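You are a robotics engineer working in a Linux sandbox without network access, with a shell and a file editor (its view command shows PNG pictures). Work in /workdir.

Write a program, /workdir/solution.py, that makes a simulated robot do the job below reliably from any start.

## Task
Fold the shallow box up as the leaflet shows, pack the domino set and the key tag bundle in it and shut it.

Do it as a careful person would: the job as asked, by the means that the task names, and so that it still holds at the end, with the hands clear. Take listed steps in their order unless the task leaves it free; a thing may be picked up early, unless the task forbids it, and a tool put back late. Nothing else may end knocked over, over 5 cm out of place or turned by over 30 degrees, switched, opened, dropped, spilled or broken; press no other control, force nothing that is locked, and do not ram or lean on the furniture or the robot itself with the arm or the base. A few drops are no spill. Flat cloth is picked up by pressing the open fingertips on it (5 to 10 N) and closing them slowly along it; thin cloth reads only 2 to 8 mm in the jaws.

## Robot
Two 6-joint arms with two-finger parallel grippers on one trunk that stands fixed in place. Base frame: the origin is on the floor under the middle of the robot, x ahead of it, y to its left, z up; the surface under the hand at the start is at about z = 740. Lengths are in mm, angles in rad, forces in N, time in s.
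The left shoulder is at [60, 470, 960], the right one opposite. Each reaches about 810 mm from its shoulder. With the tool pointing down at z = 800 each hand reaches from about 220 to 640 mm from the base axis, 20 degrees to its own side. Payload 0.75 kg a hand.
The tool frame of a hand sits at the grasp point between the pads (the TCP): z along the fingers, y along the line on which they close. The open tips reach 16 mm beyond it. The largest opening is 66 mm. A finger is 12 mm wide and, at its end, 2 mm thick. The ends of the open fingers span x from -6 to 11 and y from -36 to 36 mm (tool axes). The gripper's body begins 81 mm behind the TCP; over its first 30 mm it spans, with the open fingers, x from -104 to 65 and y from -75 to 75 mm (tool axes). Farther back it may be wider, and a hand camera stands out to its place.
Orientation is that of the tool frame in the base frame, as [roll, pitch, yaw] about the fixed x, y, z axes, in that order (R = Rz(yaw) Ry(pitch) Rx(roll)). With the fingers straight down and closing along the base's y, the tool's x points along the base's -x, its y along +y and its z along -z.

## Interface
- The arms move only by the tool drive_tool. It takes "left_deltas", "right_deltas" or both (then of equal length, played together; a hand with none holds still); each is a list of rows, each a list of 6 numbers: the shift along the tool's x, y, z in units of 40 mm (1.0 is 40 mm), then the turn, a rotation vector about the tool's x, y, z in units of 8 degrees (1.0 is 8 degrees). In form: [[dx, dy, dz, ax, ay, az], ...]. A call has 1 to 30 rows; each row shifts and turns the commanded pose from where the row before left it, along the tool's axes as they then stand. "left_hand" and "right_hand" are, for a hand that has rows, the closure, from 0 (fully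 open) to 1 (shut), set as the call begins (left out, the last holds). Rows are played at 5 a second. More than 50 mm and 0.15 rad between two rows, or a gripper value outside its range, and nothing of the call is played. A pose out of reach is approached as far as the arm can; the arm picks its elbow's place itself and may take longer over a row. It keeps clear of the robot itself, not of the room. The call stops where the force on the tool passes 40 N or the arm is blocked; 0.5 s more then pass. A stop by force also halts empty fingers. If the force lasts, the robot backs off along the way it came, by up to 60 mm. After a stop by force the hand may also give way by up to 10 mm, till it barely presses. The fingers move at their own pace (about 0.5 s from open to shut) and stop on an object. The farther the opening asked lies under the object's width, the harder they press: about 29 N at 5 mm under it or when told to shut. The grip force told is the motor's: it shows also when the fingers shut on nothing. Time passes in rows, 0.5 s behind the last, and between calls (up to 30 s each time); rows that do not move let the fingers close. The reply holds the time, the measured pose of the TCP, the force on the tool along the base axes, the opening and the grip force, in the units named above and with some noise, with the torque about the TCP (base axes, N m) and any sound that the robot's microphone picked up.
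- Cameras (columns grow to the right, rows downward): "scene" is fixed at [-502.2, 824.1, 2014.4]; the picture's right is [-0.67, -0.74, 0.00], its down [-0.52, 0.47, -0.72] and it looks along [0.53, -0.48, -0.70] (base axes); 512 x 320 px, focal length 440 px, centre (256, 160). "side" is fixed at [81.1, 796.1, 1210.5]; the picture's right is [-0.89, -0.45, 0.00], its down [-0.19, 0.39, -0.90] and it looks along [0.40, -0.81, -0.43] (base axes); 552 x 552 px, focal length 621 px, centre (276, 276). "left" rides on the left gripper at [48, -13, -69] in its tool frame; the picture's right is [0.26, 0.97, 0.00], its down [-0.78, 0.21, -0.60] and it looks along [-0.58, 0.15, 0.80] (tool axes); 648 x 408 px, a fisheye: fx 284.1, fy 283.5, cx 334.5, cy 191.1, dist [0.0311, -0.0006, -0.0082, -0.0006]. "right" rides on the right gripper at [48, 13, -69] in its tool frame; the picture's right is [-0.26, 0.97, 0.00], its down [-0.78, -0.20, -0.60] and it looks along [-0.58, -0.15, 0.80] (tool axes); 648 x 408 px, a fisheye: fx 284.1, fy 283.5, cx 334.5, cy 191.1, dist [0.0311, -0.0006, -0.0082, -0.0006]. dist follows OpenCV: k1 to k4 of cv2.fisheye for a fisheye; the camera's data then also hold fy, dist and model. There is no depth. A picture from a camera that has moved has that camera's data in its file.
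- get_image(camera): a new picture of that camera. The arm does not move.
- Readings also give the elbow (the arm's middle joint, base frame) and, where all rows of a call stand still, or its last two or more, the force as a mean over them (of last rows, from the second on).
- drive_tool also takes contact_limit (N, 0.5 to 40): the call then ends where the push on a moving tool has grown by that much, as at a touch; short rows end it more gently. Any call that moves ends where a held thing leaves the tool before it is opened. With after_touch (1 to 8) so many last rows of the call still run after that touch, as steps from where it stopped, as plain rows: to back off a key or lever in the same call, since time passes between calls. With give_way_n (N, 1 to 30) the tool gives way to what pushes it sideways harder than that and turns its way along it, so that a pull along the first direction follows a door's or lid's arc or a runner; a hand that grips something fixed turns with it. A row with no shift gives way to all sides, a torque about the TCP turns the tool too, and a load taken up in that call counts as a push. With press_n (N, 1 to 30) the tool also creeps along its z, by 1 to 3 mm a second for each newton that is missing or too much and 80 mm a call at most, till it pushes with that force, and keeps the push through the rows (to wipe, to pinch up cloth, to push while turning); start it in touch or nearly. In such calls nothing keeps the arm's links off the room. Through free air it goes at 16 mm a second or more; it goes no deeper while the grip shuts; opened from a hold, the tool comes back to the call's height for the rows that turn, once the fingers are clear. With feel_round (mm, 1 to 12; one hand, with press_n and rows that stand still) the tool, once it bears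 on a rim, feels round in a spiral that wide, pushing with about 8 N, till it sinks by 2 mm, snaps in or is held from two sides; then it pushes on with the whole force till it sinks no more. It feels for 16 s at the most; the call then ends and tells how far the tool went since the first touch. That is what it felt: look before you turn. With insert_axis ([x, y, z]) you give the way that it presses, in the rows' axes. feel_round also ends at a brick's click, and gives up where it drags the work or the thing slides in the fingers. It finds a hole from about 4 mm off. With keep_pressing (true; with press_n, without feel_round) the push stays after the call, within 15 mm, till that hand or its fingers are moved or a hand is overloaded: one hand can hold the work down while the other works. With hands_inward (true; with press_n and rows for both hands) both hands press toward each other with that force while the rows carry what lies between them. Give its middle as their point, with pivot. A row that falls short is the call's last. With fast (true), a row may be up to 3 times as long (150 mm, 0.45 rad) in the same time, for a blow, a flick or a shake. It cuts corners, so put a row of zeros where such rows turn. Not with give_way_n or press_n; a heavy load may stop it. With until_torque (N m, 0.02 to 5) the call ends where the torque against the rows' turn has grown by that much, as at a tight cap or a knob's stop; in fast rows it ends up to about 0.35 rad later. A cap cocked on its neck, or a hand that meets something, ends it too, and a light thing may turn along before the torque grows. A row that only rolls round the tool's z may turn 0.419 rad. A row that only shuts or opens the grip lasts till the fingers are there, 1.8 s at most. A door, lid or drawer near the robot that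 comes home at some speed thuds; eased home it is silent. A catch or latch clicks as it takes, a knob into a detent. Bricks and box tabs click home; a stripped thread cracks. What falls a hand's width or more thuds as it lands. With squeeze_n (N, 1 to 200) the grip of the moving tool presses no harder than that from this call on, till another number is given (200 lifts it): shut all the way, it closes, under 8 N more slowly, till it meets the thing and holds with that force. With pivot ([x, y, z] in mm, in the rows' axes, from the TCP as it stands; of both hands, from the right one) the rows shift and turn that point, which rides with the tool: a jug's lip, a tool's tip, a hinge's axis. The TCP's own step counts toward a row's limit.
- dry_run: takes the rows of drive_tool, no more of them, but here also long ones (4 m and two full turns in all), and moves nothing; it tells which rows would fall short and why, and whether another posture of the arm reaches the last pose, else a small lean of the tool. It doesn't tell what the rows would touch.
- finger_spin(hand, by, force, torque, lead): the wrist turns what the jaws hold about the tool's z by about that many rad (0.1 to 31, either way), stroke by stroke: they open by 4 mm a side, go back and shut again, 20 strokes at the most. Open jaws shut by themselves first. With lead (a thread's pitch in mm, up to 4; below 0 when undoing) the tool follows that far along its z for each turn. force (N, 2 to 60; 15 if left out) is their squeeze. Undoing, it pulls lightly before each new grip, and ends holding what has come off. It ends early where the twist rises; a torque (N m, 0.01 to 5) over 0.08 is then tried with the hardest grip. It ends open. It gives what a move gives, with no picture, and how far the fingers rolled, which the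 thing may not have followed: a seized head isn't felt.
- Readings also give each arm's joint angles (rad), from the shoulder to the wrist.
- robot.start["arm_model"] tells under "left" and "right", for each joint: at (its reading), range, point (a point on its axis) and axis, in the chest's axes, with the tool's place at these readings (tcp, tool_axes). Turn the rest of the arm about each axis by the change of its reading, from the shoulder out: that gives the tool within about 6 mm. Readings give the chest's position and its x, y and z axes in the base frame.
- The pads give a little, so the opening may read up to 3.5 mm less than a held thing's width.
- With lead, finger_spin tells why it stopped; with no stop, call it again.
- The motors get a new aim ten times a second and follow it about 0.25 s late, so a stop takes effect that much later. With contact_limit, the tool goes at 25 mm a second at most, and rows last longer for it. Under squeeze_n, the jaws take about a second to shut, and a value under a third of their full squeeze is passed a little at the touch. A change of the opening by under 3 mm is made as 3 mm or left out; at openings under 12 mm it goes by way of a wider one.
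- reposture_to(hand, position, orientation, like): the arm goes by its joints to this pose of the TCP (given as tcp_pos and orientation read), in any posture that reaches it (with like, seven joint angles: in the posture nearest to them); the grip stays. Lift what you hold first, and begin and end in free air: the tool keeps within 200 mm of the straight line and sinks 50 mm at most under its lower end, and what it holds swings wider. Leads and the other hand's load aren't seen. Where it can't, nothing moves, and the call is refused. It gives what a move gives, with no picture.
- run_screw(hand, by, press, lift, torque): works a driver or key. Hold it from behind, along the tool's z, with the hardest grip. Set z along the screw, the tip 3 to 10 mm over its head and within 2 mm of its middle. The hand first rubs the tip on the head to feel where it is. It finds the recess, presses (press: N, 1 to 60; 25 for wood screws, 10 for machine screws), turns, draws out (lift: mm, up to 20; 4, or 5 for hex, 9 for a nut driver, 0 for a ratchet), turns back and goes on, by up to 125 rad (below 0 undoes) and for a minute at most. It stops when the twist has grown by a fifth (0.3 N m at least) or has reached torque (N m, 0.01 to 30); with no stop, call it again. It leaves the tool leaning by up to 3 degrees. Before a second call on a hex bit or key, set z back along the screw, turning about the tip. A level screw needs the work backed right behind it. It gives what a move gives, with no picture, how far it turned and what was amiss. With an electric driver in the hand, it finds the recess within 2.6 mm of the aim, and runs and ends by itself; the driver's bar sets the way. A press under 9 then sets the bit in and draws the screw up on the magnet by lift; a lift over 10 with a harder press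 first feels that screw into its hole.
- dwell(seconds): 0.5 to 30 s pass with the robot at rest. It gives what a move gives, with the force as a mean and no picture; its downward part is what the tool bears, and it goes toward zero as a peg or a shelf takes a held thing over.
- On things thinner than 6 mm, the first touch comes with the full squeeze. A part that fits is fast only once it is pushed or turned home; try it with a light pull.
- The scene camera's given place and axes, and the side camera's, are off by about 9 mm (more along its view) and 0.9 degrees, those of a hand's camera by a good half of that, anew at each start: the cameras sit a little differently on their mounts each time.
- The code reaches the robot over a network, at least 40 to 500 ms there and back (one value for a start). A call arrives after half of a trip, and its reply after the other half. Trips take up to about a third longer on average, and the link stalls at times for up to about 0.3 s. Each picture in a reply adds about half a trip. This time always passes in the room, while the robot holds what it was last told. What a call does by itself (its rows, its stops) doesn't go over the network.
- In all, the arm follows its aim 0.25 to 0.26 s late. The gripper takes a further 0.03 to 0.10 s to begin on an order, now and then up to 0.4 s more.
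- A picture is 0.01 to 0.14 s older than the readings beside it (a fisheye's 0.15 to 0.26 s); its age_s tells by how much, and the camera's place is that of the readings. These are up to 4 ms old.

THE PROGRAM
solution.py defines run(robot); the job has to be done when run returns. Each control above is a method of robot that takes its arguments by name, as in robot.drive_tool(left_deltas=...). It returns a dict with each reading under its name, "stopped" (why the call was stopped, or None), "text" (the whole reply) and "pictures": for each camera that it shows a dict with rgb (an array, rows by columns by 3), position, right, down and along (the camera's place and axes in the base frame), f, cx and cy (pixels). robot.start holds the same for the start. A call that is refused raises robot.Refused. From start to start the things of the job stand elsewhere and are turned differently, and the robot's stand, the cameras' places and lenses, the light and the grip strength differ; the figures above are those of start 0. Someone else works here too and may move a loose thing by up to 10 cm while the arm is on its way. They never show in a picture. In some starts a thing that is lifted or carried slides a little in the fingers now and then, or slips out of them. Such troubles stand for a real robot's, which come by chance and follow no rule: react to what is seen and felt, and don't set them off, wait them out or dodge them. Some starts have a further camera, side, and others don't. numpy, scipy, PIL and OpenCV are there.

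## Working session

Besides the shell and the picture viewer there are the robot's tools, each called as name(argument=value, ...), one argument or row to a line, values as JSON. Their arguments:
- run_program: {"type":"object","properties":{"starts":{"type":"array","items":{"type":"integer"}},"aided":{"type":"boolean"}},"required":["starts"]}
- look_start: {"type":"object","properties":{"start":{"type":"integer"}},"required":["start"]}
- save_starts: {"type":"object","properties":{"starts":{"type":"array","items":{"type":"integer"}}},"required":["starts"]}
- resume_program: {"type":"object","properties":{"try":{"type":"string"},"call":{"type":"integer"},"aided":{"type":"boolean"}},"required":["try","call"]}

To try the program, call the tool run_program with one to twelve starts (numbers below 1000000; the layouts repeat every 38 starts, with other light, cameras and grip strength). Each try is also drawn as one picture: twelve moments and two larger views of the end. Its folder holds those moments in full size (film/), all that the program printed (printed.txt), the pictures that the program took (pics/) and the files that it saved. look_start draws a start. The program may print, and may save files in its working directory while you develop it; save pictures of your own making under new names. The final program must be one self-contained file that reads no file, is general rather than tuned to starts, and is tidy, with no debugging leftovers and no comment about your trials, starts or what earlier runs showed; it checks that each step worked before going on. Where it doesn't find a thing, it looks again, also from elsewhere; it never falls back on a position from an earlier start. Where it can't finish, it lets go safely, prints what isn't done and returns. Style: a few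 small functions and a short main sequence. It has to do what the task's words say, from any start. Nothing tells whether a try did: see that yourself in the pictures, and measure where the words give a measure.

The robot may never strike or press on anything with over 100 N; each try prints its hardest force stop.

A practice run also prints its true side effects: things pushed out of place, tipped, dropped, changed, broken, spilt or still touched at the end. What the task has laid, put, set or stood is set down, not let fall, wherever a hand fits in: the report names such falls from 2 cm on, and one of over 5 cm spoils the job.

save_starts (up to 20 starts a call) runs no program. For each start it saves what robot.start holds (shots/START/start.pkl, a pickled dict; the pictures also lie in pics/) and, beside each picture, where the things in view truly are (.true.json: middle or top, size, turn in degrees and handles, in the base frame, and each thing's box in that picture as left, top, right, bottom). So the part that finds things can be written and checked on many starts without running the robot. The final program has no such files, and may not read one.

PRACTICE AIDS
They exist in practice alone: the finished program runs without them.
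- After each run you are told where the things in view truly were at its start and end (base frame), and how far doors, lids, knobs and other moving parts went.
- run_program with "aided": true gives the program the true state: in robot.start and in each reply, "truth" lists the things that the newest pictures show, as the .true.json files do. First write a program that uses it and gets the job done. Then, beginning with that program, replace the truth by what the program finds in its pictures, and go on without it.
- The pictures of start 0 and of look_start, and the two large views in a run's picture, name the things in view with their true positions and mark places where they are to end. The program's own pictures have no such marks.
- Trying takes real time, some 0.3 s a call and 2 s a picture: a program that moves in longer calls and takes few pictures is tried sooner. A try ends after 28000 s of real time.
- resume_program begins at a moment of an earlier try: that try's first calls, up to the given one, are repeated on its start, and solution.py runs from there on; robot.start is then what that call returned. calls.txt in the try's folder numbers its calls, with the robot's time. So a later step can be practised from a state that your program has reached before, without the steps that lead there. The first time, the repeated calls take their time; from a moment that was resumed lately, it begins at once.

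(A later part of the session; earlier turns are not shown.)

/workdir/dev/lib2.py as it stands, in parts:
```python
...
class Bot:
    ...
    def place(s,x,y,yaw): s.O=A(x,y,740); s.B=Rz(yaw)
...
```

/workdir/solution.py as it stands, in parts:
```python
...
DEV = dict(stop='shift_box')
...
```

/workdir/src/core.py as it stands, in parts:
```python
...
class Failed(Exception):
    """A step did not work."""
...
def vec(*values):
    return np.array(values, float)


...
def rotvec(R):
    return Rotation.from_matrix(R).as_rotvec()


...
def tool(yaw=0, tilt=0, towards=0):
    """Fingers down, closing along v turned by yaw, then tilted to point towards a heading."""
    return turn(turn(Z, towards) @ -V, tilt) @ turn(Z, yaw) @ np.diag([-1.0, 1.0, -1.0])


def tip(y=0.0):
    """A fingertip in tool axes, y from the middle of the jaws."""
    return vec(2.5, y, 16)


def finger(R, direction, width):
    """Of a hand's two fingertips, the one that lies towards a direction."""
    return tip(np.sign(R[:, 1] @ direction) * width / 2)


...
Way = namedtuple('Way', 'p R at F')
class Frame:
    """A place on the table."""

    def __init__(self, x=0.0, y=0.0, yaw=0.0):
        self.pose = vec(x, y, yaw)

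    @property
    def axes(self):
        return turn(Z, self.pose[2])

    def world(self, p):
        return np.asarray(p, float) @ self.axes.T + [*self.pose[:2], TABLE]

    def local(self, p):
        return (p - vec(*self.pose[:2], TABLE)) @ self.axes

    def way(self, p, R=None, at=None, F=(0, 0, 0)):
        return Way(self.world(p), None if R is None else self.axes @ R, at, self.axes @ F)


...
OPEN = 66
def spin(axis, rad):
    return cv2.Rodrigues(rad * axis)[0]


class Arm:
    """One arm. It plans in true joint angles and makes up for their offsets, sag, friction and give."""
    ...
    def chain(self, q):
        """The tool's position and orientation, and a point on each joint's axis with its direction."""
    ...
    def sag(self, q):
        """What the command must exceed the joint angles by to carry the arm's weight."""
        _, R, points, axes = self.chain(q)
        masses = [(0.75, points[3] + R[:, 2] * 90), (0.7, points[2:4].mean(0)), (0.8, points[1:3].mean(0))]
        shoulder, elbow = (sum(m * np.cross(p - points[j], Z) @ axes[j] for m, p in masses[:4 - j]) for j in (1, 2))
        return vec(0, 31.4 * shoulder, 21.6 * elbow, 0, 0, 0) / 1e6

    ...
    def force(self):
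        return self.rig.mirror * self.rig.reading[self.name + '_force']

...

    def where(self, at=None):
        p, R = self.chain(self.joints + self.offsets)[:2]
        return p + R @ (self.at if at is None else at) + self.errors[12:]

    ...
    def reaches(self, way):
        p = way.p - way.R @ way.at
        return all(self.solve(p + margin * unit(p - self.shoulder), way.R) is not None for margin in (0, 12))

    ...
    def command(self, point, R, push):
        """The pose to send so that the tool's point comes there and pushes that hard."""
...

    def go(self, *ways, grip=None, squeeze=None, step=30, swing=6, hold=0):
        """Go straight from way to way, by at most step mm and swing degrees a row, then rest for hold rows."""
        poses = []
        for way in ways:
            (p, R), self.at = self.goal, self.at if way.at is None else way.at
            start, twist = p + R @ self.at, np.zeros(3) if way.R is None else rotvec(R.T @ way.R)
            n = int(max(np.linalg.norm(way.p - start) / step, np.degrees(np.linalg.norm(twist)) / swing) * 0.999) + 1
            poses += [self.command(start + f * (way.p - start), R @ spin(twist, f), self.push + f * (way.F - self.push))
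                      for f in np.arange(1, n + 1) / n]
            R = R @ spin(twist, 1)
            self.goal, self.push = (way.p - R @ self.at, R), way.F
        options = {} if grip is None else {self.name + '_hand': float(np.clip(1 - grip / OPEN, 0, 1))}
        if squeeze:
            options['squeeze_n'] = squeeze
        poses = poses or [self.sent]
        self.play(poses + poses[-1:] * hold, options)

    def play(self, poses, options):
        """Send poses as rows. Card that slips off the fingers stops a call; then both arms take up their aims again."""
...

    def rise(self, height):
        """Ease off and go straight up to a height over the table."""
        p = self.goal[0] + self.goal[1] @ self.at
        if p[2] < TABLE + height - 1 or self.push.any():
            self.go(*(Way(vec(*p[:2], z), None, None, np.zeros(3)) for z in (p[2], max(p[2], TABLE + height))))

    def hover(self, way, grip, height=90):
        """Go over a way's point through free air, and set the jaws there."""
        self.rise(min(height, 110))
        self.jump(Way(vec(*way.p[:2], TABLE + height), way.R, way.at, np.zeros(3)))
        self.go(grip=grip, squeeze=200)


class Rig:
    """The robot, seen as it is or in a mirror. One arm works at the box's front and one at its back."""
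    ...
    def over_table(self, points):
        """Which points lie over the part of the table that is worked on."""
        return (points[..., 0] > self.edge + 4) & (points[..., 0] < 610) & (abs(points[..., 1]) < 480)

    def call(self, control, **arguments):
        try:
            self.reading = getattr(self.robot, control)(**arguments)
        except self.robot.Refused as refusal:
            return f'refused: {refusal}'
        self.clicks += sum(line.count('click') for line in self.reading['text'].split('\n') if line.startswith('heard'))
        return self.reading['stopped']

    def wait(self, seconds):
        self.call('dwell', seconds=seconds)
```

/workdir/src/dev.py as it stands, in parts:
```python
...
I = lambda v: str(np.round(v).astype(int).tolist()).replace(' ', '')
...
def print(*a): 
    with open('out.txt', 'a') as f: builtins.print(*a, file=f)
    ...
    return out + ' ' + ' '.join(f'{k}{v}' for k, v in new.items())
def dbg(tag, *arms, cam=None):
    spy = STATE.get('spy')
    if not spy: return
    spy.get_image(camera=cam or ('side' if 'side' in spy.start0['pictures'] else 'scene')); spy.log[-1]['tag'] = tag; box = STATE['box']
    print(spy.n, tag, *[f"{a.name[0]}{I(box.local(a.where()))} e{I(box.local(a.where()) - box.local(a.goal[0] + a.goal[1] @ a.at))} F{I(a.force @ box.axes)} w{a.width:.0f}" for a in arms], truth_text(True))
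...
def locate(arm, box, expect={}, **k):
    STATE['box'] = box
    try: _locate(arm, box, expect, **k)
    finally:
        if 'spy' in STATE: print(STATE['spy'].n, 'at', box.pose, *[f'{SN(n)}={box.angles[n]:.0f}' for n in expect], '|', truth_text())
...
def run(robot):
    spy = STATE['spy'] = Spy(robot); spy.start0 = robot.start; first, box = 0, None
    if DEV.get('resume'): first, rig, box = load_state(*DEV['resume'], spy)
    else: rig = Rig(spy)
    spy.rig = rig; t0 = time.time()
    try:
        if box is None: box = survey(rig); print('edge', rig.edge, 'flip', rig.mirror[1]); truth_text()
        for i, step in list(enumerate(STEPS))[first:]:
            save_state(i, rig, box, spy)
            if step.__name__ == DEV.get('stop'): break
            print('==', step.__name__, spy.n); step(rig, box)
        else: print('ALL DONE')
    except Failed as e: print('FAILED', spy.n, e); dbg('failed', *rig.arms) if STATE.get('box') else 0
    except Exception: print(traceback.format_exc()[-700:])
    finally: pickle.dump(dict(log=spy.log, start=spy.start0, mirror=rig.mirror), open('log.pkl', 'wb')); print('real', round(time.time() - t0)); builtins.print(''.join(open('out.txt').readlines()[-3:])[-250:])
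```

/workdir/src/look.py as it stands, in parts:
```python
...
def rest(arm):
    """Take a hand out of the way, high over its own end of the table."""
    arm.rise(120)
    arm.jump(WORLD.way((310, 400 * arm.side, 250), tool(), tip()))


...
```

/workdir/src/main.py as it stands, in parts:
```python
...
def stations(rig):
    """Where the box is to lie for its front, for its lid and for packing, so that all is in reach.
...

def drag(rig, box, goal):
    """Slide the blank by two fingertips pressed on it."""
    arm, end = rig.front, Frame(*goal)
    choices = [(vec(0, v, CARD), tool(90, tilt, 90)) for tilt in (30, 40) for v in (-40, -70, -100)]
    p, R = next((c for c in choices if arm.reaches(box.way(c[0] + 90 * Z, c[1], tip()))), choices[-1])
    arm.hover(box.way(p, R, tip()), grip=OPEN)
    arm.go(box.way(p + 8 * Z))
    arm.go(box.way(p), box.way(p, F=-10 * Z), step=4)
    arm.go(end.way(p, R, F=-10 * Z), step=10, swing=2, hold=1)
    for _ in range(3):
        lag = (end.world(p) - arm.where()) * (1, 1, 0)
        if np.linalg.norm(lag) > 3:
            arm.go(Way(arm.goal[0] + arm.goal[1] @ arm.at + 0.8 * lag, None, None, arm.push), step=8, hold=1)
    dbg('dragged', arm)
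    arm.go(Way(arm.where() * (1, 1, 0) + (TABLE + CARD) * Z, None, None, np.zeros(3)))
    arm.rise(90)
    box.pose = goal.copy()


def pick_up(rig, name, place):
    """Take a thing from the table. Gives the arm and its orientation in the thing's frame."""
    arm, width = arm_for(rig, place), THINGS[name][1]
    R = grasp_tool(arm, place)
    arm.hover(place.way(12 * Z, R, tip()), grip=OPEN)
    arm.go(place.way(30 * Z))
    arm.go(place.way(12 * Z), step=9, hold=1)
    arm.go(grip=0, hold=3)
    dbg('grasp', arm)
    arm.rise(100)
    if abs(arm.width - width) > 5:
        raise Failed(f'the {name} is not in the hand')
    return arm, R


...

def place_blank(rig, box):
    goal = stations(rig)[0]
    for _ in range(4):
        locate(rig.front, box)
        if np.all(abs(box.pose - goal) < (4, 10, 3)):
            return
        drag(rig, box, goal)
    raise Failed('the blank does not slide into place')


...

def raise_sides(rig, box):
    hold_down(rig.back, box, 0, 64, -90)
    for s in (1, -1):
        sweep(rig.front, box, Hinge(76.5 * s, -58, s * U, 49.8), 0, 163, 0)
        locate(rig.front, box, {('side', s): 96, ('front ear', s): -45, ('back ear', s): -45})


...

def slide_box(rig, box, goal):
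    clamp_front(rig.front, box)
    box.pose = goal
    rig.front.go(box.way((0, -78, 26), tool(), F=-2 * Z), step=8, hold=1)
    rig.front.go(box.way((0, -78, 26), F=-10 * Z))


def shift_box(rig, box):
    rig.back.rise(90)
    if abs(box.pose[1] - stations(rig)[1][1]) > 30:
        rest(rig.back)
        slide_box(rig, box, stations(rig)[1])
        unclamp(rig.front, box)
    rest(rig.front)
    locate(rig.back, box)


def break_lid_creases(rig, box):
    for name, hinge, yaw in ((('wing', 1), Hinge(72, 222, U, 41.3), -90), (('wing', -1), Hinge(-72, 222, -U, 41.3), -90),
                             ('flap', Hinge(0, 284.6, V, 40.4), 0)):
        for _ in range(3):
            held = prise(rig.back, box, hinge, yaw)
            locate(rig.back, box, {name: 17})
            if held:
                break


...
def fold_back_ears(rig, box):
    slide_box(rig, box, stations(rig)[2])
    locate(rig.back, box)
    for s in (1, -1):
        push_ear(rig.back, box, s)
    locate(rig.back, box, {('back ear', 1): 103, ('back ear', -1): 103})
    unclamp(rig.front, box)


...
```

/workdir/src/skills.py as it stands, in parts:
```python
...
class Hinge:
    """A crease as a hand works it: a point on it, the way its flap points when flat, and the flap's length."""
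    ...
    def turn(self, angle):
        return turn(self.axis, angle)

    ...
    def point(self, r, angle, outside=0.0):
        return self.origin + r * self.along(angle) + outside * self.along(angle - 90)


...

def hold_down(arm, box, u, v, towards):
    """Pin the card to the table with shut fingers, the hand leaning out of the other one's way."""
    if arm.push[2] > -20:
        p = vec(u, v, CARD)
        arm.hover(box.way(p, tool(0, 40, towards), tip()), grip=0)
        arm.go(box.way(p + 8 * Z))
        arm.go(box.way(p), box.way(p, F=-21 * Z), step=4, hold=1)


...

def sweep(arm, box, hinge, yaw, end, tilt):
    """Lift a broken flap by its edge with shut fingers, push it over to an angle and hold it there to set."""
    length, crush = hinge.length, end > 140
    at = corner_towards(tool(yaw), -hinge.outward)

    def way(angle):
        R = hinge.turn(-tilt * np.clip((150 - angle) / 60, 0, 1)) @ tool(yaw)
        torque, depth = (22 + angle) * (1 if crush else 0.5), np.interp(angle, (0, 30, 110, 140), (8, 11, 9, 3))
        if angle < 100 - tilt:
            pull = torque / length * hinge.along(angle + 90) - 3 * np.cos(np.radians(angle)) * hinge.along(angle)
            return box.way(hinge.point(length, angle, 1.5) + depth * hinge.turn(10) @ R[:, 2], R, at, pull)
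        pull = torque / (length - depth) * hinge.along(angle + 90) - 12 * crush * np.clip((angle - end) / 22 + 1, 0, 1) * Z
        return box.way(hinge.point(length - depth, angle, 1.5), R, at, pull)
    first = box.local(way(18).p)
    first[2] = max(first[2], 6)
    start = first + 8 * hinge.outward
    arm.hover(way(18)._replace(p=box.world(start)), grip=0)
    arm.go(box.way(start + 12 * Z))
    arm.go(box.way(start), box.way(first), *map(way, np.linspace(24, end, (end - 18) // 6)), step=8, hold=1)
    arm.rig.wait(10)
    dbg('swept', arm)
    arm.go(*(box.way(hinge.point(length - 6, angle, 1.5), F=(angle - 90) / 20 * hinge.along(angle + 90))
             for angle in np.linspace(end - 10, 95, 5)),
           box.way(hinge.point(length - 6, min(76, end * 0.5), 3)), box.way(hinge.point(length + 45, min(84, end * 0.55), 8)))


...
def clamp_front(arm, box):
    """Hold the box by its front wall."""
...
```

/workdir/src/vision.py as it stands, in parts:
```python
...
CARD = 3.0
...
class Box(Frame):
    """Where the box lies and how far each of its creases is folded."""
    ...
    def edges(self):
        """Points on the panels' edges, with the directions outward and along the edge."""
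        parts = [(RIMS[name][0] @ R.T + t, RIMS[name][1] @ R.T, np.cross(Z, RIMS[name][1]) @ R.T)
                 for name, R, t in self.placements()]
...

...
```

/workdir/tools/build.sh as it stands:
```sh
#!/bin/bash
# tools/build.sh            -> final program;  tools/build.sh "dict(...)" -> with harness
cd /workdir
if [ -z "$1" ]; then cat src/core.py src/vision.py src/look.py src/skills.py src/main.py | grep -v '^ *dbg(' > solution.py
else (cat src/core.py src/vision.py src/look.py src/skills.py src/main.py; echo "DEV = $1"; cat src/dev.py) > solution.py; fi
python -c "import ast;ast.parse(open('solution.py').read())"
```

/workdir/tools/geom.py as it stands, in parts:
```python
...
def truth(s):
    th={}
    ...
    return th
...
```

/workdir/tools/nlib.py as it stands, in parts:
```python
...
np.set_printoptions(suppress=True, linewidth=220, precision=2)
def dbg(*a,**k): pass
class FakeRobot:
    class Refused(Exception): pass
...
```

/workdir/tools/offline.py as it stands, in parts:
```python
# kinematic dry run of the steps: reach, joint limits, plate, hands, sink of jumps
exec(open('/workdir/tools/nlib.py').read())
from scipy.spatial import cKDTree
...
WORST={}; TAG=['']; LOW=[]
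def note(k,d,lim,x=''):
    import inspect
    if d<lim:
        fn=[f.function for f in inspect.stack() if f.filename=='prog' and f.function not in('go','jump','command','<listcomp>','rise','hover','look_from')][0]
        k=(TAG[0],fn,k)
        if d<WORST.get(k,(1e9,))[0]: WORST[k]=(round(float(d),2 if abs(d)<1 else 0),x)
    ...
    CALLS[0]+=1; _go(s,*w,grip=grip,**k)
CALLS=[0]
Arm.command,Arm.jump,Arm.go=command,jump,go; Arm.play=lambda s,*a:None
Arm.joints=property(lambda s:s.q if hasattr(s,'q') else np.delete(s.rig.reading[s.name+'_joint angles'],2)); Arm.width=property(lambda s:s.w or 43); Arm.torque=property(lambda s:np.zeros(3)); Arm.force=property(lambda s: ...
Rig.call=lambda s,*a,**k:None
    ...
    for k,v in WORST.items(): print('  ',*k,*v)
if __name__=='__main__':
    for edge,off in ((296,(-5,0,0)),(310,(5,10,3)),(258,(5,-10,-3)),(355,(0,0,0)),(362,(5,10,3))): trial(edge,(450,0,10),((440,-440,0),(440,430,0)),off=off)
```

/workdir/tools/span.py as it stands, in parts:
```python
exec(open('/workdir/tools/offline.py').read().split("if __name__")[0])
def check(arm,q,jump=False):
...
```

```bash
cd /workdir && cp -r src src_061 && python - <<'E'
import re
s=open('src/core.py').read()
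a=s.index("    def go(self, *ways"); b=s.index("    def rise(self, height)")
s=s[:a]+'''    def plan(self, *ways, step=30, swing=6):
        """The poses to send to go straight from way to way, by at most step mm and swing degrees a row."""
        poses = []
        for way in ways:
            (p, R), self.at = self.goal, self.at if way.at is None else way.at
            start, twist = p + R @ self.at, np.zeros(3) if way.R is None else rotvec(R.T @ way.R)
            n = int(max(np.linalg.norm(way.p - start) / step, np.degrees(np.linalg.norm(twist)) / swing) * 0.999) + 1
            poses += [self.command(start + f * (way.p - start), R @ spin(twist, f), self.push + f * (way.F - self.push))
                      for f in np.arange(1, n + 1) / n]
            R = R @ spin(twist, 1)
            self.goal, self.push = (way.p - R @ self.at, R), way.F
        return poses or [self.sent]

    def go(self, *ways, grip=None, squeeze=None, hold=0, **pace):
        """Set the jaws, follow the ways and rest for hold rows."""
        options = {} if grip is None else {self.name + '_hand': float(np.clip(1 - grip / OPEN, 0, 1))}
        if squeeze:
            options['squeeze_n'] = squeeze
        poses = self.plan(*ways, **pace)
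        self.rig.play({self: poses + poses[-1:] * hold}, options)

    def bear(self, F):
        """Push with F from where the fingertip has come to rest, so that no error of place adds to the force."""
        self.go(Way(self.where(), None, None, F), hold=1)

    def press(self, way, force):
        """Come down on a way's point and bear on it."""
        self.go(way._replace(p=way.p + 8 * Z))
        self.go(way, way._replace(F=-0.7 * force * Z), step=4, hold=1)
        self.bear(-force * Z)

'''+s[b:]
s=s.replace('''        p = self.goal[0] + self.goal[1] @ self.at
        if p[2] <''','''        p = self.target
        if p[2] <''')
s=s.replace('''    def where(self, at=None):''','''    @property
    def target(self):
        return self.goal[0] + self.goal[1] @ self.at

    def where(self, at=None):''')
s=s.replace('''    def wait(self, seconds):''','''    def play(self, plans, options={}):
        """Send each arm's poses as rows. Card that slips off the fingers stops a call; then the arms take up their aims again."""
        while any(plans.values()):
            rows, done = {arm.name + '_deltas': [] for arm in plans}, []
            for legs in zip(*(zip([arm.sent] + poses, poses) for arm, poses in plans.items())):
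                moves = [((p1 - p0) @ R0, rotvec(R0.T @ R1)) for (p0, R0), (p1, R1) in legs]
                n = int((np.linalg.norm(moves, axis=2) / (48, 0.145)).max()) + 1
                if sum(done[-1:]) + n > 30:
                    break
                done.append(sum(done[-1:]) + n)
                for deltas, (shift, twist) in zip(rows.values(), moves):
                    deltas += [(np.r_[self.mirror * (shift @ spin(twist, i / n)) / 40, self.axial * np.degrees(twist) / 8] / n).tolist()
                               for i in range(n)]
            stop = self.call('drive_tool', **rows, **options)
            if stop and 'left the tool' not in stop:
                raise Failed(stop)
            count = np.searchsorted(done, int(stop.split()[3])) if stop else len(done)
            for arm in self.arms:
                aim = arm.sent
                if stop:
                    arm.sent = arm.chain(arm.joints + arm.sag(arm.aim))[:2]
                elif arm in plans:
                    arm.sent = plans[arm][count - 1]
                if stop and arm not in plans:
                    self.play({arm: [aim]})
            plans = {arm: poses[count:] for arm, poses in plans.items()}

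    def wait(self, seconds):''')
open('src/core.py','w').write(s)

s=open('src/skills.py').read()
a=s.index("def hold_down"); b=s.index("def sweep")
s=s[:a]+'''def pin(arm, box, u, v, towards, force=21):
    """Pin the card to the table with shut fingers, the hand leaning out of the other one's way."""
    way = box.way((u, v, CARD), tool(0, 40, towards), tip())
    if arm.push[2] > 1 - force or np.linalg.norm(arm.where() - way.p) > 12:
        arm.hover(way, grip=0)
        arm.press(way, force)


def prise(arm, box, hinge, yaw, force=24, squeeze=14):
    """Break a flat crease: one fingertip pins the card behind it, the other takes the flap's edge and tips it up."""
    length, down = hinge.length, -force * Z
    wide = min(OPEN, length + 16)

    def way(p, angle, side, width, F=down):
        return box.way(p, hinge.turn(angle) @ tool(yaw), finger(tool(yaw), side * hinge.outward, width + 2), F)
    lean = -313 / wide
    first = way(hinge.point(wide - 7, 0, 1.5), lean, 1, wide, 0 * Z)
    arm.hover(first, grip=wide)
    arm.press(first, force)
    p = box.local(arm.target)
    for i in range(14):
        trace(f'{arm.torque @ box.axes @ hinge.axis / -arm.force[2]:.0f}')
        if arm.torque @ box.axes @ hinge.axis < -5 * arm.force[2]:      # the weight has passed to the inner fingertip
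            break
        lean += 0.45
        arm.go(way(p, lean, 1, wide))
    p = hinge.point(-6, 0)
    p[2] = box.local(arm.where(way(p, lean, -1, wide).at))[2]
    trace(f'| z{p[2]:.1f} F{arm.force[2]:.0f}')
    arm.go(way(p, lean, -1, length + 4), grip=length + 0.5, squeeze=22, hold=4)
    width = arm.width
    p = box.local(arm.where(way(p, lean, -1, width).at))
    trace(f'| w{width - length:.1f} b{(hinge.origin - p) @ hinge.outward:.1f} z{p[2]:.1f} F{arm.force[2]:.0f}')
    for angle in (8, 20, 44):
        arm.go(way(p, angle, -1, width), grip=length - 9, squeeze=squeeze, swing=2.5)
        p = box.local(arm.where())
        trace(f'| w{arm.width - length:.1f} z{p[2]:.0f} F{arm.force[2]:.0f}')
    held = arm.width > length - 6
    dbg('prise')
    arm.go(way(p, 44, -1, wide, 0.5 * down), way(p, 5, -1, wide, 0.5 * down), way(p, 5, -1, wide, 0 * Z),
           way(p + 70 * Z, 5, -1, wide, 0 * Z), grip=wide, squeeze=200, swing=7)
    return held


'''+s[b:]
open('src/skills.py','w').write(s)

s=open('src/main.py').read()
a=s.index("def drag"); b=s.index("def pick_up")
s=s[:a]+'''def drag(rig, box, goal):
    """Slide the box over the table, each hand pressing on one end of it."""
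    end, points = Frame(*goal), {}
    for arm, choices in ((rig.front, (-20, -50, -105)), (rig.back, (205, 245, 270))):
        ways = [(vec(u, v, CARD), tool(0, tilt, towards * -arm.side), tip())
                for v in choices for u, tilt, towards in ((0, 25, 70), (0, 40, 55), (-40, 40, 55), (45, 25, 90))]
        p, R, at = next((way for way in ways if all(rig.over_table(frame.world(way[0]) - 12 * U) and arm.reaches(frame.way(way[0] + z * Z, *way[1:]))
                                                    for frame in (box, end) for z in (0, 90))), ways[0])
        arm.hover(box.way(p, R, at), grip=0)
        arm.press(box.way(p, R, at), 11)
        points[arm] = p[:2], box.local(arm.target)[2], R
    count = int(np.max(abs(goal - box.pose) / (10, 10, 2))) + 1
    path = [Frame(*box.pose + f * (goal - box.pose)) for f in np.arange(1, count + 1) / count]
    rig.play({arm: arm.plan(*(frame.way((*p, z), R, F=-11 * Z) for frame in path), step=50) for arm, (p, z, R) in points.items()})
    for _ in range(4):
        lags = {arm: (end.world((*p, 0)) - arm.where()) * (1, 1, 0) for arm, (p, _, _) in points.items()}
        trace(f'{[I(l[:2]) for l in lags.values()]} F{rig.front.force[2]:.0f},{rig.back.force[2]:.0f}')
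        if np.linalg.norm(list(lags.values()), axis=1).max() < 2.5:
            break
        rig.play({arm: arm.plan(Way((arm.target + 0.8 * lag) * (1, 1, 0) + arm.where() * Z, None, None, arm.push), step=80) * 2
                  for arm, lag in lags.items()})
    for arm in rig.arms:
        arm.bear(-4 * Z)
    for arm in rig.arms:
        arm.rise(90)
    box.pose = goal.copy()


'''+s[b:]
a=s.index("def place_blank"); b=s.index("def raise_sides")
s=s[:a]+'''def place(rig, box, station, arm):
    """Bring the box to one of its stations."""
    goal = stations(rig)[station]
    for _ in range(4):
        locate(arm, box)
        if np.all(abs(box.pose - goal) < (5, 10, 3.5)):
            return
        drag(rig, box, goal)
        rest(rig.back if arm is rig.front else rig.front)
    raise Failed('the box does not slide into place')


def place_blank(rig, box):
    place(rig, box, 0, rig.front)


def break_front_creases(rig, box):
    for name, hinge, yaw in ((('side', 1), Hinge(76.5, -58, U, 49.8), 90), (('side', -1), Hinge(-76.5, -58, -U, 49.8), 90),
                             ('inner', Hinge(0, -138.4, -V, 47.1), 0)):
        for _ in range(3):
            held = prise(rig.front, box, hinge, yaw)
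            locate(rig.front, box, {name: 17})
            if held:
                break


'''+s[b:]
a=s.index("def slide_box"); b=s.index("def break_lid_creases")
s=s[:a]+'''def shift_box(rig, box):
    place(rig, box, 1, rig.back)


'''+s[b:]
s=s.replace('hold_down(','pin(').replace('''    slide_box(rig, box, stations(rig)[2])
    locate(rig.back, box)
''','''    place(rig, box, 2, rig.back)
    clamp_front(rig.front, box)
''')
open('src/main.py','w').write(s)

s=open('src/dev.py').read()
s=s.replace("def dbg(tag,","def trace(t):\n    with open('out.txt', 'a') as f: f.write(t + ' ')\ndef dbg(tag,")
s=s.replace("            print('==', step.__name__, spy.n); step(rig, box)","            if step.__name__ in DEV.get('skip', ()): continue\n            print('==', step.__name__, spy.n); step(rig, box)")
open('src/dev.py','w').write(s)
s=open('tools/build.sh').read()
s=s.replace("grep -v '^ *dbg('","grep -Ev '^ *(dbg|trace)\\('")
open('tools/build.sh','w').write(s)
s=open('tools/nlib.py').read()
s=s.replace("def dbg(*a,**k): pass","def dbg(*a,**k): pass\ntrace=dbg; I=lambda v:str(np.round(v).astype(int).tolist()).replace(' ','')")
open('tools/nlib.py','w').write(s)
s=open('tools/offline.py').read()
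s=s.replace("Arm.play=lambda s,*a:None","Rig.play=lambda s,*a:None").replace("'<listcomp>',","'<listcomp>','plan','press','bear',")
s=s[:s.index("if __name__")]+'''if __name__=='__main__':
    import geom
    for st in range(38):
        T=geom.truth(st); print(st,T) if st==0 else 0
'''
open('tools/offline.py','w').write(s)
E
cat tools/geom.py; cat tools/ls_starts.py
```

```text
import json,glob,pickle,numpy as np,collections
def truth(s):
    th={}
    for f in glob.glob(f'shots/{s}/pics/*.true.json'):
        for t in json.load(open(f))['things']: th[t['name'].replace('shallow box ','')]=t
    return th
if __name__=='__main__':
  acc=collections.defaultdict(list)
  for s in range(38):
    th=truth(s); c=np.array(th['shallow box']['centre'])
    if 'lid' not in th or 'inner wall' not in th: continue
    v=np.array(th['lid']['centre'])-th['inner wall']['centre']; v/=np.linalg.norm(v); u=np.array([v[1],-v[0],0]); M=np.array([u,v,[0,0,1]])
    for n,t in th.items():
        if 'moves' in t:
            acc[n].append(np.r_[(M@(t['pivot']-c))[:2],(M@(t['centre']-c))[:2],(M@(t.get('handles',[c])[0]-c))[:2],(M@t['axis'])[:2]])
    acc['inside'].append(np.r_[(M@(th['inside']['top']-c))[:2]]) if 'inside' in th else 0
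  for n in sorted(acc): print(n.ljust(18),len(acc[n]),np.mean(acc[n],0).round(1),np.std(acc[n],0).max().round(2))
import json,glob,pickle,numpy as np
for s in range(38):
    th={}
    for f in glob.glob(f'shots/{s}/pics/*.true.json'):
        for t in json.load(open(f))['things']: th[t['name']]=t
    d=pickle.load(open(f'shots/{s}/start.pkl','rb'))
    o=[]
    for n,t in th.items():
        if 'moves' not in t and 'inside' not in n: o.append(f"{n}:{[int(x) for x in t['centre']]} {[int(x) for x in t['size']]} y{t['yaw']:.0f}")
    lid=th.get('shallow box lid',{}).get('centre')
    print(s,list(d['pictures'].keys())[3:],' | '.join(sorted(o)),'lid',lid, len(th))
```

```bash
cd /workdir && python - <<'E'
s=open('tools/offline.py').read()
s=s[:s.index("if __name__")]
s=s.replace("CALLS=[0]\n","CALLS=[0]\n_where=Arm.where\n")
s+='''def layouts():
    import geom
    for st in range(38):
        b=geom.truth(st)['shallow box']; p=vec(*b['centre'][:2],(b['yaw']+180)%360-180)
        if abs(p[2])>90: p=vec(p[0],-p[1],(360-p[2])%360-180)
        yield st,p
if __name__=='__main__':
    sys.path.insert(0,'tools')
    for st,p in layouts():
        xs=Box(*p).edges()[0][...,0]
        for edge in (256,304,354):
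            if xs.min()<edge-25 or xs.max()>edge+375: continue
            WORST.clear(); rig=Rig(FakeRobot(start)); rig.edge=edge
            for a in rig.arms: a.q=a.joints; a.w=0
            [rest(a) for a in rig.arms]; WORST.clear()
            try: drag(rig,Box(*p),stations(rig)[0])
            except Failed as e: print(st,p,edge,'FAILED',e)
            if WORST: print(st,p,edge,int(xs.min()),{k[2]:v[0] for k,v in WORST.items()})
'''
open('tools/offline.py','w').write(s)
E
timeout 550 python tools/offline.py
```

```text
15 [434. -73.  18.] 256 246 {'l wrist': 0.17}
24 [455. -21.  21.] 256 256 {'l wrist': 0.13}
27 [467. -60.  20.] 256 272 {'l wrist': 0.2}
```

```bash
cd /workdir && tools/build.sh "dict(skip=('raise_sides','fold_front_ears','fold_front'), stop='raise_wings_and_flap')"
```

```text
(no output)
```

run_program(
  starts=[16,12,7,1],
  aided=true,
)

```text
start 16: the program ran to its end; ended at 309 s after 275 calls; force stops 1, the hardest at 48 N; side effects: flat box on the floor; picture: runs/062_start16/film.png
truly, at the start (base frame, mm): shallow box middle [497.0, -24.0, 741.0], turned 9.0 degrees; domino set middle [695.0, -352.0, 753.0], turned 124.0 degrees; shallow box inside top [497.0, -23.0, 743.0], turned 9.0 degrees; key tag bundle middle [613.0, 325.0, 752.0], turned -62.0 degrees; shallow box left lid wing middle [373.0, 170.0, 741.0], turned to 0.0 degrees (shut 90.0, open 0.0); shallow box lid middle [464.0, 181.0, 741.0], turned to 0.0 degrees (shut 90.0, open 0.0); shallow box lid flap middle [448.0, 277.0, 741.0], turned to 0.0 degrees (shut 90.0, open 0.0); shallow box left back ear middle [380.0, 64.0, 741.0], turned to 0.0 degrees (shut 90.0, open 0.0); shallow box back wall middle [480.0, 81.0, 741.0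], turned to -0.0 degrees (shut 90.0, open 0.0); shallow box right lid wing middle [553.0, 199.0, 741.0], turned to 0.0 degrees (shut 90.0, open 0.0); shallow box right back ear middle [580.0, 97.0, 741.0], turned to 0.0 degrees (shut 90.0, open 0.0); shallow box left side middle [397.0, -41.0, 741.0], turned to -0.0 degrees (shut 90.0, open 0.0); shallow box right side middle [598.0, -8.0, 741.0], turned to -0.0 degrees (shut 90.0, open 0.0); shallow box left front ear middle [414.0, -147.0, 741.0], turned to -0.0 degrees (shut 90.0, open 0.0); shallow box front wall middle [514.0, -130.0, 741.0], turned to -0.0 degrees (shut 90.0, open 0.0)
truly, at the end (base frame, mm): shallow box middle [403.0, -258.0, 2.0], turned 6.0 degrees; domino set middle [450.0, -434.0, 753.0], turned -180.0 degrees; shallow box inside top [403.0, -256.0, 3.0], turned 6.0 degrees; key tag bundle middle [447.0, 433.0, 752.0], turned 1.0 degrees
truly, parts that move: shallow box left lid wing turns from 90 (shut) to 0 (open) degrees: 0 at the start, 0 to 0.1 on the way, 0.1 at the end; shallow box lid turns from 90 (shut) to 0 (open) degrees: 0 at the start, 0 to 0 on the way, 0 at the end; shallow box lid flap turns from 90 (shut) to 0 (open) degrees: 0 at the start, 0 to 0 on the way, 0 at the end; shallow box left back ear turns from 90 (shut) to 0 (open) degrees: 0 at the start, 0 to 0 on the way, 0 at the end; shallow box back wall turns from 90 (shut) to 0 (open) degrees: -0 at the start, -0 to -0 on the way, 0 at the end; shallow box right lid wing turns from 90 (shut) to 0 (open) degrees: 0 at the start, 0 to 0.1 on the way, 0.1 at the end; shallow box right back ear turns from 90 (shut) to 0 (open) degrees: 0 at the start, 0 to 0 on the way, 0 at the end; shallow box left side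 turns from 90 (shut) to 0 (open) degrees: -0 at the start, -0 to -0 on the way, 0 at the end
row 7 (right hand): the force on the tool passed its limit at 48 N (the readings are from after the stop); the commanded pose is now the measured one
275 failed r[-114,-85,-47] e[-10,0,8] F[1,0,-1] w35 l[-143,532,250] e[1,0,0] F[0,0,0] w0  
real 235

start 12: the program ran to its end; ended at 281 s after 205 calls; force stops 0; side effects: none; picture: runs/062_start12/film.png
truly, at the start (base frame, mm): shallow box middle [455.0, 91.0, 741.0], turned 139.0 degrees; domino set middle [597.0, -294.0, 753.0], turned -140.0 degrees; shallow box inside top [454.0, 90.0, 743.0], turned 139.0 degrees; key tag bundle middle [428.0, 387.0, 752.0], turned -150.0 degrees; shallow box lid middle [319.0, -67.0, 741.0], turned to -0.0 degrees (shut 90.0, open 0.0); shallow box right front ear middle [448.0, 239.0, 741.0], turned to -0.0 degrees (shut 90.0, open 0.0); shallow box left lid wing middle [387.0, -129.0, 741.0], turned to 0.0 degrees (shut 90.0, open 0.0); shallow box back wall middle [385.0, 10.0, 741.0], turned to -0.0 degrees (shut 90.0, open 0.0); shallow box lid flap middle [256.0, -141.0, 741.0], turned to -0.0 degrees (shut 90.0, open 0.0); shallow box right lid wing middle [248.0, -10.0, 741.0], turned to 0.0 degrees (shut 90.0, open 0.0); shallow box left back ear middle [463.0, -56.0, 741.0], turned to 0.0 degrees (shut 90.0, open 0.0); shallow box right side middle [378.0, 157.0, 741.0], turned to 0.0 degrees (shut 90.0, open 0.0); shallow box right back ear middle [309.0, 76.0, 741.0], turned to 0.0 degrees (shut 90.0, open 0.0); shallow box front wall middle [524.0, 172.0, 741.0], turned to -0.0 degrees (shut 90.0, open 0.0); shallow box wall top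 middle [543.0, 194.0, 741.0], turned to -0.0 degrees (shut 90.0, open 0.0); shallow box inner wall middle [561.0, 215.0, 741.0], turned to 0.0 degrees (shut 90.0, open 0.0)
truly, at the end (base frame, mm): shallow box middle [416.0, 84.0, 742.0], turned 175.0 degrees; domino set middle [431.0, -428.0, 753.0], turned -179.0 degrees; shallow box inside top [416.0, 82.0, 743.0], turned 175.0 degrees; key tag bundle middle [428.0, 387.0, 752.0], turned -150.0 degrees; shallow box front wall middle [426.0, 190.0, 742.0], turned to 0.0 degrees (shut 90.0, open 0.0); shallow box right side middle [315.0, 94.0, 742.0], turned to 0.0 degrees (shut 90.0, open 0.0); shallow box wall top middle [429.0, 218.0, 742.0], turned to -0.0 degrees (shut 90.0, open 0.0); shallow box right front ear middle [325.0, 201.0, 742.0], turned to 0.0 degrees (shut 90.0, open 0.0); shallow box left side middle [517.0, 74.0, 742.0], turned to 0.0 degrees (shut 90.0, open 0.0); shallow box back wall middle [406.0, -22.0, 742.0], turned to -0.0 degrees (shut 90.0, open 0.0); shallow box inner wall middle [431.0, 246.0, 742.0], turned to -0.0 degrees (shut 90.0, open 0.0); shallow box left front ear middle [527.0, 181.0, 742.0], turned to 0.0 degrees (shut 90.0, open 0.0); shallow box right back ear middle [305.0, -12.0, 742.0], turned to 0.0 degrees (shut 90.0, open 0.0); shallow box left back ear middle [507.0, -32.0, 742.0], turned to 0.0 degrees (shut 90.0, open 0.0); shallow box lid middle [396.0, -123.0, 741.0], turned to 0.0 degrees (shut 90.0, open 0.0); shallow box right lid wing middle [305.0, -118.0, 742.0], turned to 0.1 degrees (shut 90.0, open 0.0)
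truly, parts that move: shallow box lid turns from 90 (shut) to 0 (open) degrees: -0 at the start, -0 to -0 on the way, 0 at the end; shallow box right front ear turns from 90 (shut) to 0 (open) degrees: -0 at the start, -0 to -0 on the way, 0 at the end; shallow box left lid wing turns from 90 (shut) to 0 (open) degrees: 0 at the start, 0 to 0.1 on the way, 0.1 at the end; shallow box back wall turns from 90 (shut) to 0 (open) degrees: -0 at the start, -0 to -0 on the way, -0 at the end; shallow box lid flap turns from 90 (shut) to 0 (open) degrees: -0 at the start, -0 to -0 on the way, 0 at the end; shallow box right lid wing turns from 90 (shut) to 0 (open) degrees: 0 at the start, 0 to 0.1 on the way, 0.1 at the end; shallow box left back ear turns from 90 (shut) to 0 (open) degrees: 0 at the start, 0 to 0 on the way, 0 at the end; shallow box right side turns from 90 (shut) to 0 (open) degrees: 0 at the start, 0 to 0 on the way, 0 at the end
['[-9,7]', '[-1,2]'] F4,12 ['[-2,5]', '[1,0]'] F5,6 ['[-2,3]', '[1,-2]'] F20,8 ['[-2,2]', '[1,-2]'] F20,20 FAILED 204 the box does not slide into place
205 failed l[3,-19,90] e[3,0,0] F[0,0,-1] w0 r[-89,486,250] e[3,-2,0] F[1,-2,1] w0  
real 219

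start 7: the program ran to its end; ended at 502 s after 447 calls; force stops 0; side effects: none; picture: runs/062_start7/film.png
truly, at the start (base frame, mm): shallow box middle [368.0, -83.0, 741.0], turned -13.0 degrees; domino set middle [639.0, -301.0, 753.0], turned -30.0 degrees; shallow box inside top [368.0, -82.0, 743.0], turned -13.0 degrees; key tag bundle middle [349.0, 271.0, 752.0], turned 25.0 degrees; shallow box inner wall middle [332.0, -242.0, 741.0], turned to 0.0 degrees (shut 90.0, open 0.0); shallow box wall top middle [338.0, -215.0, 741.0], turned to -0.0 degrees (shut 90.0, open 0.0); shallow box front wall middle [344.0, -187.0, 741.0], turned to -0.0 degrees (shut 90.0, open 0.0); shallow box left back ear middle [293.0, 43.0, 741.0], turned to 0.0 degrees (shut 90.0, open 0.0); shallow box right front ear middle [443.0, -211.0, 741.0], turned to -0.0 degrees (shut 90.0, open 0.0); shallow box left lid wing middle [326.0, 143.0, 741.0], turned to 0.0 degrees (shut 90.0, open 0.0); shallow box left front ear middle [245.0, -165.0, 741.0], turned to -0.0 degrees (shut 90.0, open 0.0); shallow box back wall middle [392.0, 21.0, 741.0], turned to -0.0 degrees (shut 90.0, open 0.0); shallow box lid middle [414.0, 120.0, 741.0], turned to 0.0 degrees (shut 90.0, open 0.0); shallow box left side middle [269.0, -61.0, 741.0], turned to -0.0 degrees (shut 90.0, open 0.0); shallow box right side middle [467.0, -106.0, 741.0], turned to -0.0 degrees (shut 90.0, open 0.0); shallow box lid flap middle [436.0, 214.0, 741.0], turned to 0.0 degrees (shut 90.0, open 0.0)
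truly, at the end (base frame, mm): shallow box middle [411.0, -75.0, 742.0], turned 3.0 degrees; domino set middle [639.0, -301.0, 753.0], turned -30.0 degrees; shallow box inside top [411.0, -73.0, 743.0], turned 3.0 degrees; key tag bundle middle [441.0, 430.0, 752.0], turned 0.0 degrees; shallow box left lid wing middle [311.0, 132.0, 749.0], turned to 23.5 degrees (shut 90.0, open 0.0); shallow box lid middle [401.0, 133.0, 741.0], turned to -0.0 degrees (shut 90.0, open 0.0); shallow box lid flap middle [396.0, 229.0, 748.0], turned to 17.5 degrees (shut 90.0, open 0.0); shallow box left back ear middle [306.0, 27.0, 749.0], turned to 0.0 degrees (shut 90.0, open 0.0); shallow box back wall middle [406.0, 32.0, 742.0], turned to 0.0 degrees (shut 90.0, open 0.0); shallow box right lid wing middle [491.0, 141.0, 749.0], turned to 21.9 degrees (shut 90.0, open 0.0); shallow box right back ear middle [507.0, 37.0, 744.0], turned to 0.0 degrees (shut 90.0, open 0.0); shallow box left side middle [311.0, -80.0, 749.0], turned to 18.2 degrees (shut 90.0, open 0.0); shallow box right side middle [513.0, -70.0, 744.0], turned to 5.5 degrees (shut 90.0, open 0.0); shallow box inner wall middle [419.0, -237.0, 749.0], turned to 16.2 degrees (shut 90.0, open 0.0); shallow box left front ear middle [317.0, -187.0, 749.0], turned to 0.1 degrees (shut 90.0, open 0.0); shallow box wall top middle [418.0, -210.0, 742.0], turned to 0.5 degrees (shut 90.0, open 0.0)
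truly, parts that move: shallow box inner wall turns from 90 (shut) to 0 (open) degrees: 0 at the start, 0 to 42.8 on the way, 16.2 at the end; shallow box wall top turns from 90 (shut) to 0 (open) degrees: -0 at the start, -0.1 to 11.1 on the way, 0.5 at the end; shallow box front wall turns from 90 (shut) to 0 (open) degrees: -0 at the start, -0.1 to 0.3 on the way, -0 at the end; shallow box left back ear turns from 90 (shut) to 0 (open) degrees: 0 at the start, 0 to 0.1 on the way, 0 at the end; shallow box right front ear turns from 90 (shut) to 0 (open) degrees: -0 at the start, -0.1 to -0 on the way, -0 at the end; shallow box left lid wing turns from 90 (shut) to 0 (open) degrees: 0 at the start, 0 to 54.9 on the way, 23.5 at the end; shallow box left front ear turns from 90 (shut) to 0 (open) degrees: -0 at the start, -0 to 0.1 on the way, 0.1 at the end; shallow box back wall turns from 90 (shut) to 0 (open) degrees: -0 at the start, -0.1 to 0.1 on the way, 0 at the end
-27 -27 -25 -26 -25 -26 -24 19 | z1.0 F21 | w3.1 b2.3 z1.1 F24 | w2.7 z1 F24 | w2.2 z1 F22 | w-1.3 z-0 F22 441 prise  LF44
447 at [412.7 -73.3 2.8] flap=19 | d[1.8 1.2 -0.3] LF18
real 411

start 1: the program ran to its end; ended at 272 s after 211 calls; force stops 0; side effects: none; picture: runs/062_start1/film.png
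truly, at the start (base frame, mm): shallow box middle [442.0, -202.0, 741.0], turned 9.0 degrees; domino set middle [521.0, -442.0, 753.0], turned 25.0 degrees; shallow box inside top [442.0, -201.0, 743.0], turned 9.0 degrees; key tag bundle middle [576.0, 280.0, 752.0], turned 99.0 degrees; shallow box inner wall middle [467.0, -363.0, 741.0], turned to 0.0 degrees (shut 90.0, open 0.0); shallow box wall top middle [463.0, -336.0, 741.0], turned to -0.0 degrees (shut 90.0, open 0.0); shallow box left lid wing middle [319.0, -7.0, 741.0], turned to 0.0 degrees (shut 90.0, open 0.0); shallow box front wall middle [459.0, -308.0, 741.0], turned to -0.0 degrees (shut 90.0, open 0.0); shallow box lid flap middle [395.0, 99.0, 741.0], turned to 0.0 degrees (shut 90.0, open 0.0); shallow box left front ear middle [358.0, -324.0, 741.0], turned to -0.0 degrees (shut 90.0, open 0.0); shallow box lid middle [410.0, 4.0, 741.0], turned to 0.0 degrees (shut 90.0, open 0.0); shallow box right lid wing middle [500.0, 21.0, 741.0], turned to 0.0 degrees (shut 90.0, open 0.0); shallow box right front ear middle [559.0, -293.0, 741.0], turned to -0.0 degrees (shut 90.0, open 0.0); shallow box left back ear middle [325.0, -113.0, 741.0], turned to 0.0 degrees (shut 90.0, open 0.0); shallow box back wall middle [426.0, -97.0, 741.0], turned to -0.0 degrees (shut 90.0, open 0.0); shallow box left side middle [342.0, -218.0, 741.0], turned to -0.0 degrees (shut 90.0, open 0.0)
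truly, at the end (base frame, mm): shallow box middle [414.0, -102.0, 742.0], turned 2.0 degrees; domino set middle [521.0, -442.0, 753.0], turned 25.0 degrees; shallow box inside top [414.0, -101.0, 743.0], turned 2.0 degrees; key tag bundle middle [441.0, 431.0, 752.0], turned -180.0 degrees; shallow box left side middle [312.0, -106.0, 742.0], turned to 0.0 degrees (shut 90.0, open 0.0); shallow box front wall middle [418.0, -209.0, 742.0], turned to 0.0 degrees (shut 90.0, open 0.0); shallow box right side middle [516.0, -98.0, 742.0], turned to 0.0 degrees (shut 90.0, open 0.0); shallow box back wall middle [410.0, 4.0, 742.0], turned to -0.0 degrees (shut 90.0, open 0.0); shallow box wall top middle [419.0, -237.0, 742.0], turned to -0.0 degrees (shut 90.0, open 0.0); shallow box left front ear middle [317.0, -214.0, 742.0], turned to 0.0 degrees (shut 90.0, open 0.0); shallow box left back ear middle [309.0, 0.0, 742.0], turned to 0.0 degrees (shut 90.0, open 0.0); shallow box right front ear middle [520.0, -206.0, 742.0], turned to 0.0 degrees (shut 90.0, open 0.0); shallow box inner wall middle [420.0, -265.0, 742.0], turned to -0.0 degrees (shut 90.0, open 0.0); shallow box right back ear middle [511.0, 8.0, 742.0], turned to 0.0 degrees (shut 90.0, open 0.0); shallow box lid middle [406.0, 106.0, 741.0], turned to 0.0 degrees (shut 90.0, open 0.0); shallow box left lid wing middle [315.0, 105.0, 742.0], turned to 0.1 degrees (shut 90.0, open 0.0)
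truly, parts that move: shallow box inner wall turns from 90 (shut) to 0 (open) degrees: 0 at the start, 0 to 0 on the way, -0 at the end; shallow box wall top turns from 90 (shut) to 0 (open) degrees: -0 at the start, -0 to -0 on the way, -0 at the end; shallow box left lid wing turns from 90 (shut) to 0 (open) degrees: 0 at the start, 0 to 0.1 on the way, 0.1 at the end; shallow box front wall turns from 90 (shut) to 0 (open) degrees: -0 at the start, -0 to 0.1 on the way, 0 at the end; shallow box lid flap turns from 90 (shut) to 0 (open) degrees: 0 at the start, 0 to 0 on the way, 0 at the end; shallow box left front ear turns from 90 (shut) to 0 (open) degrees: -0 at the start, -0 to -0 on the way, 0 at the end; shallow box lid turns from 90 (shut) to 0 (open) degrees: 0 at the start, 0 to 0 on the way, 0 at the end; shallow box right lid wing turns from 90 (shut) to 0 (open) degrees: 0 at the start, 0 to 0.1 on the way, 0.1 at the end
['[-4,6]', '[2,2]'] F8,6 ['[-4,6]', '[2,2]'] F6,11 ['[10,-8]', '[3,1]'] F1,9 ['[9,-8]', '[2,1]'] F16,16 FAILED 210 the box does not slide into place
211 failed r[-9,-11,91] e[0,1,1] F[0,0,-1] w0 l[-97,498,250] e[3,-2,0] F[2,0,0] w0  
real 210
```

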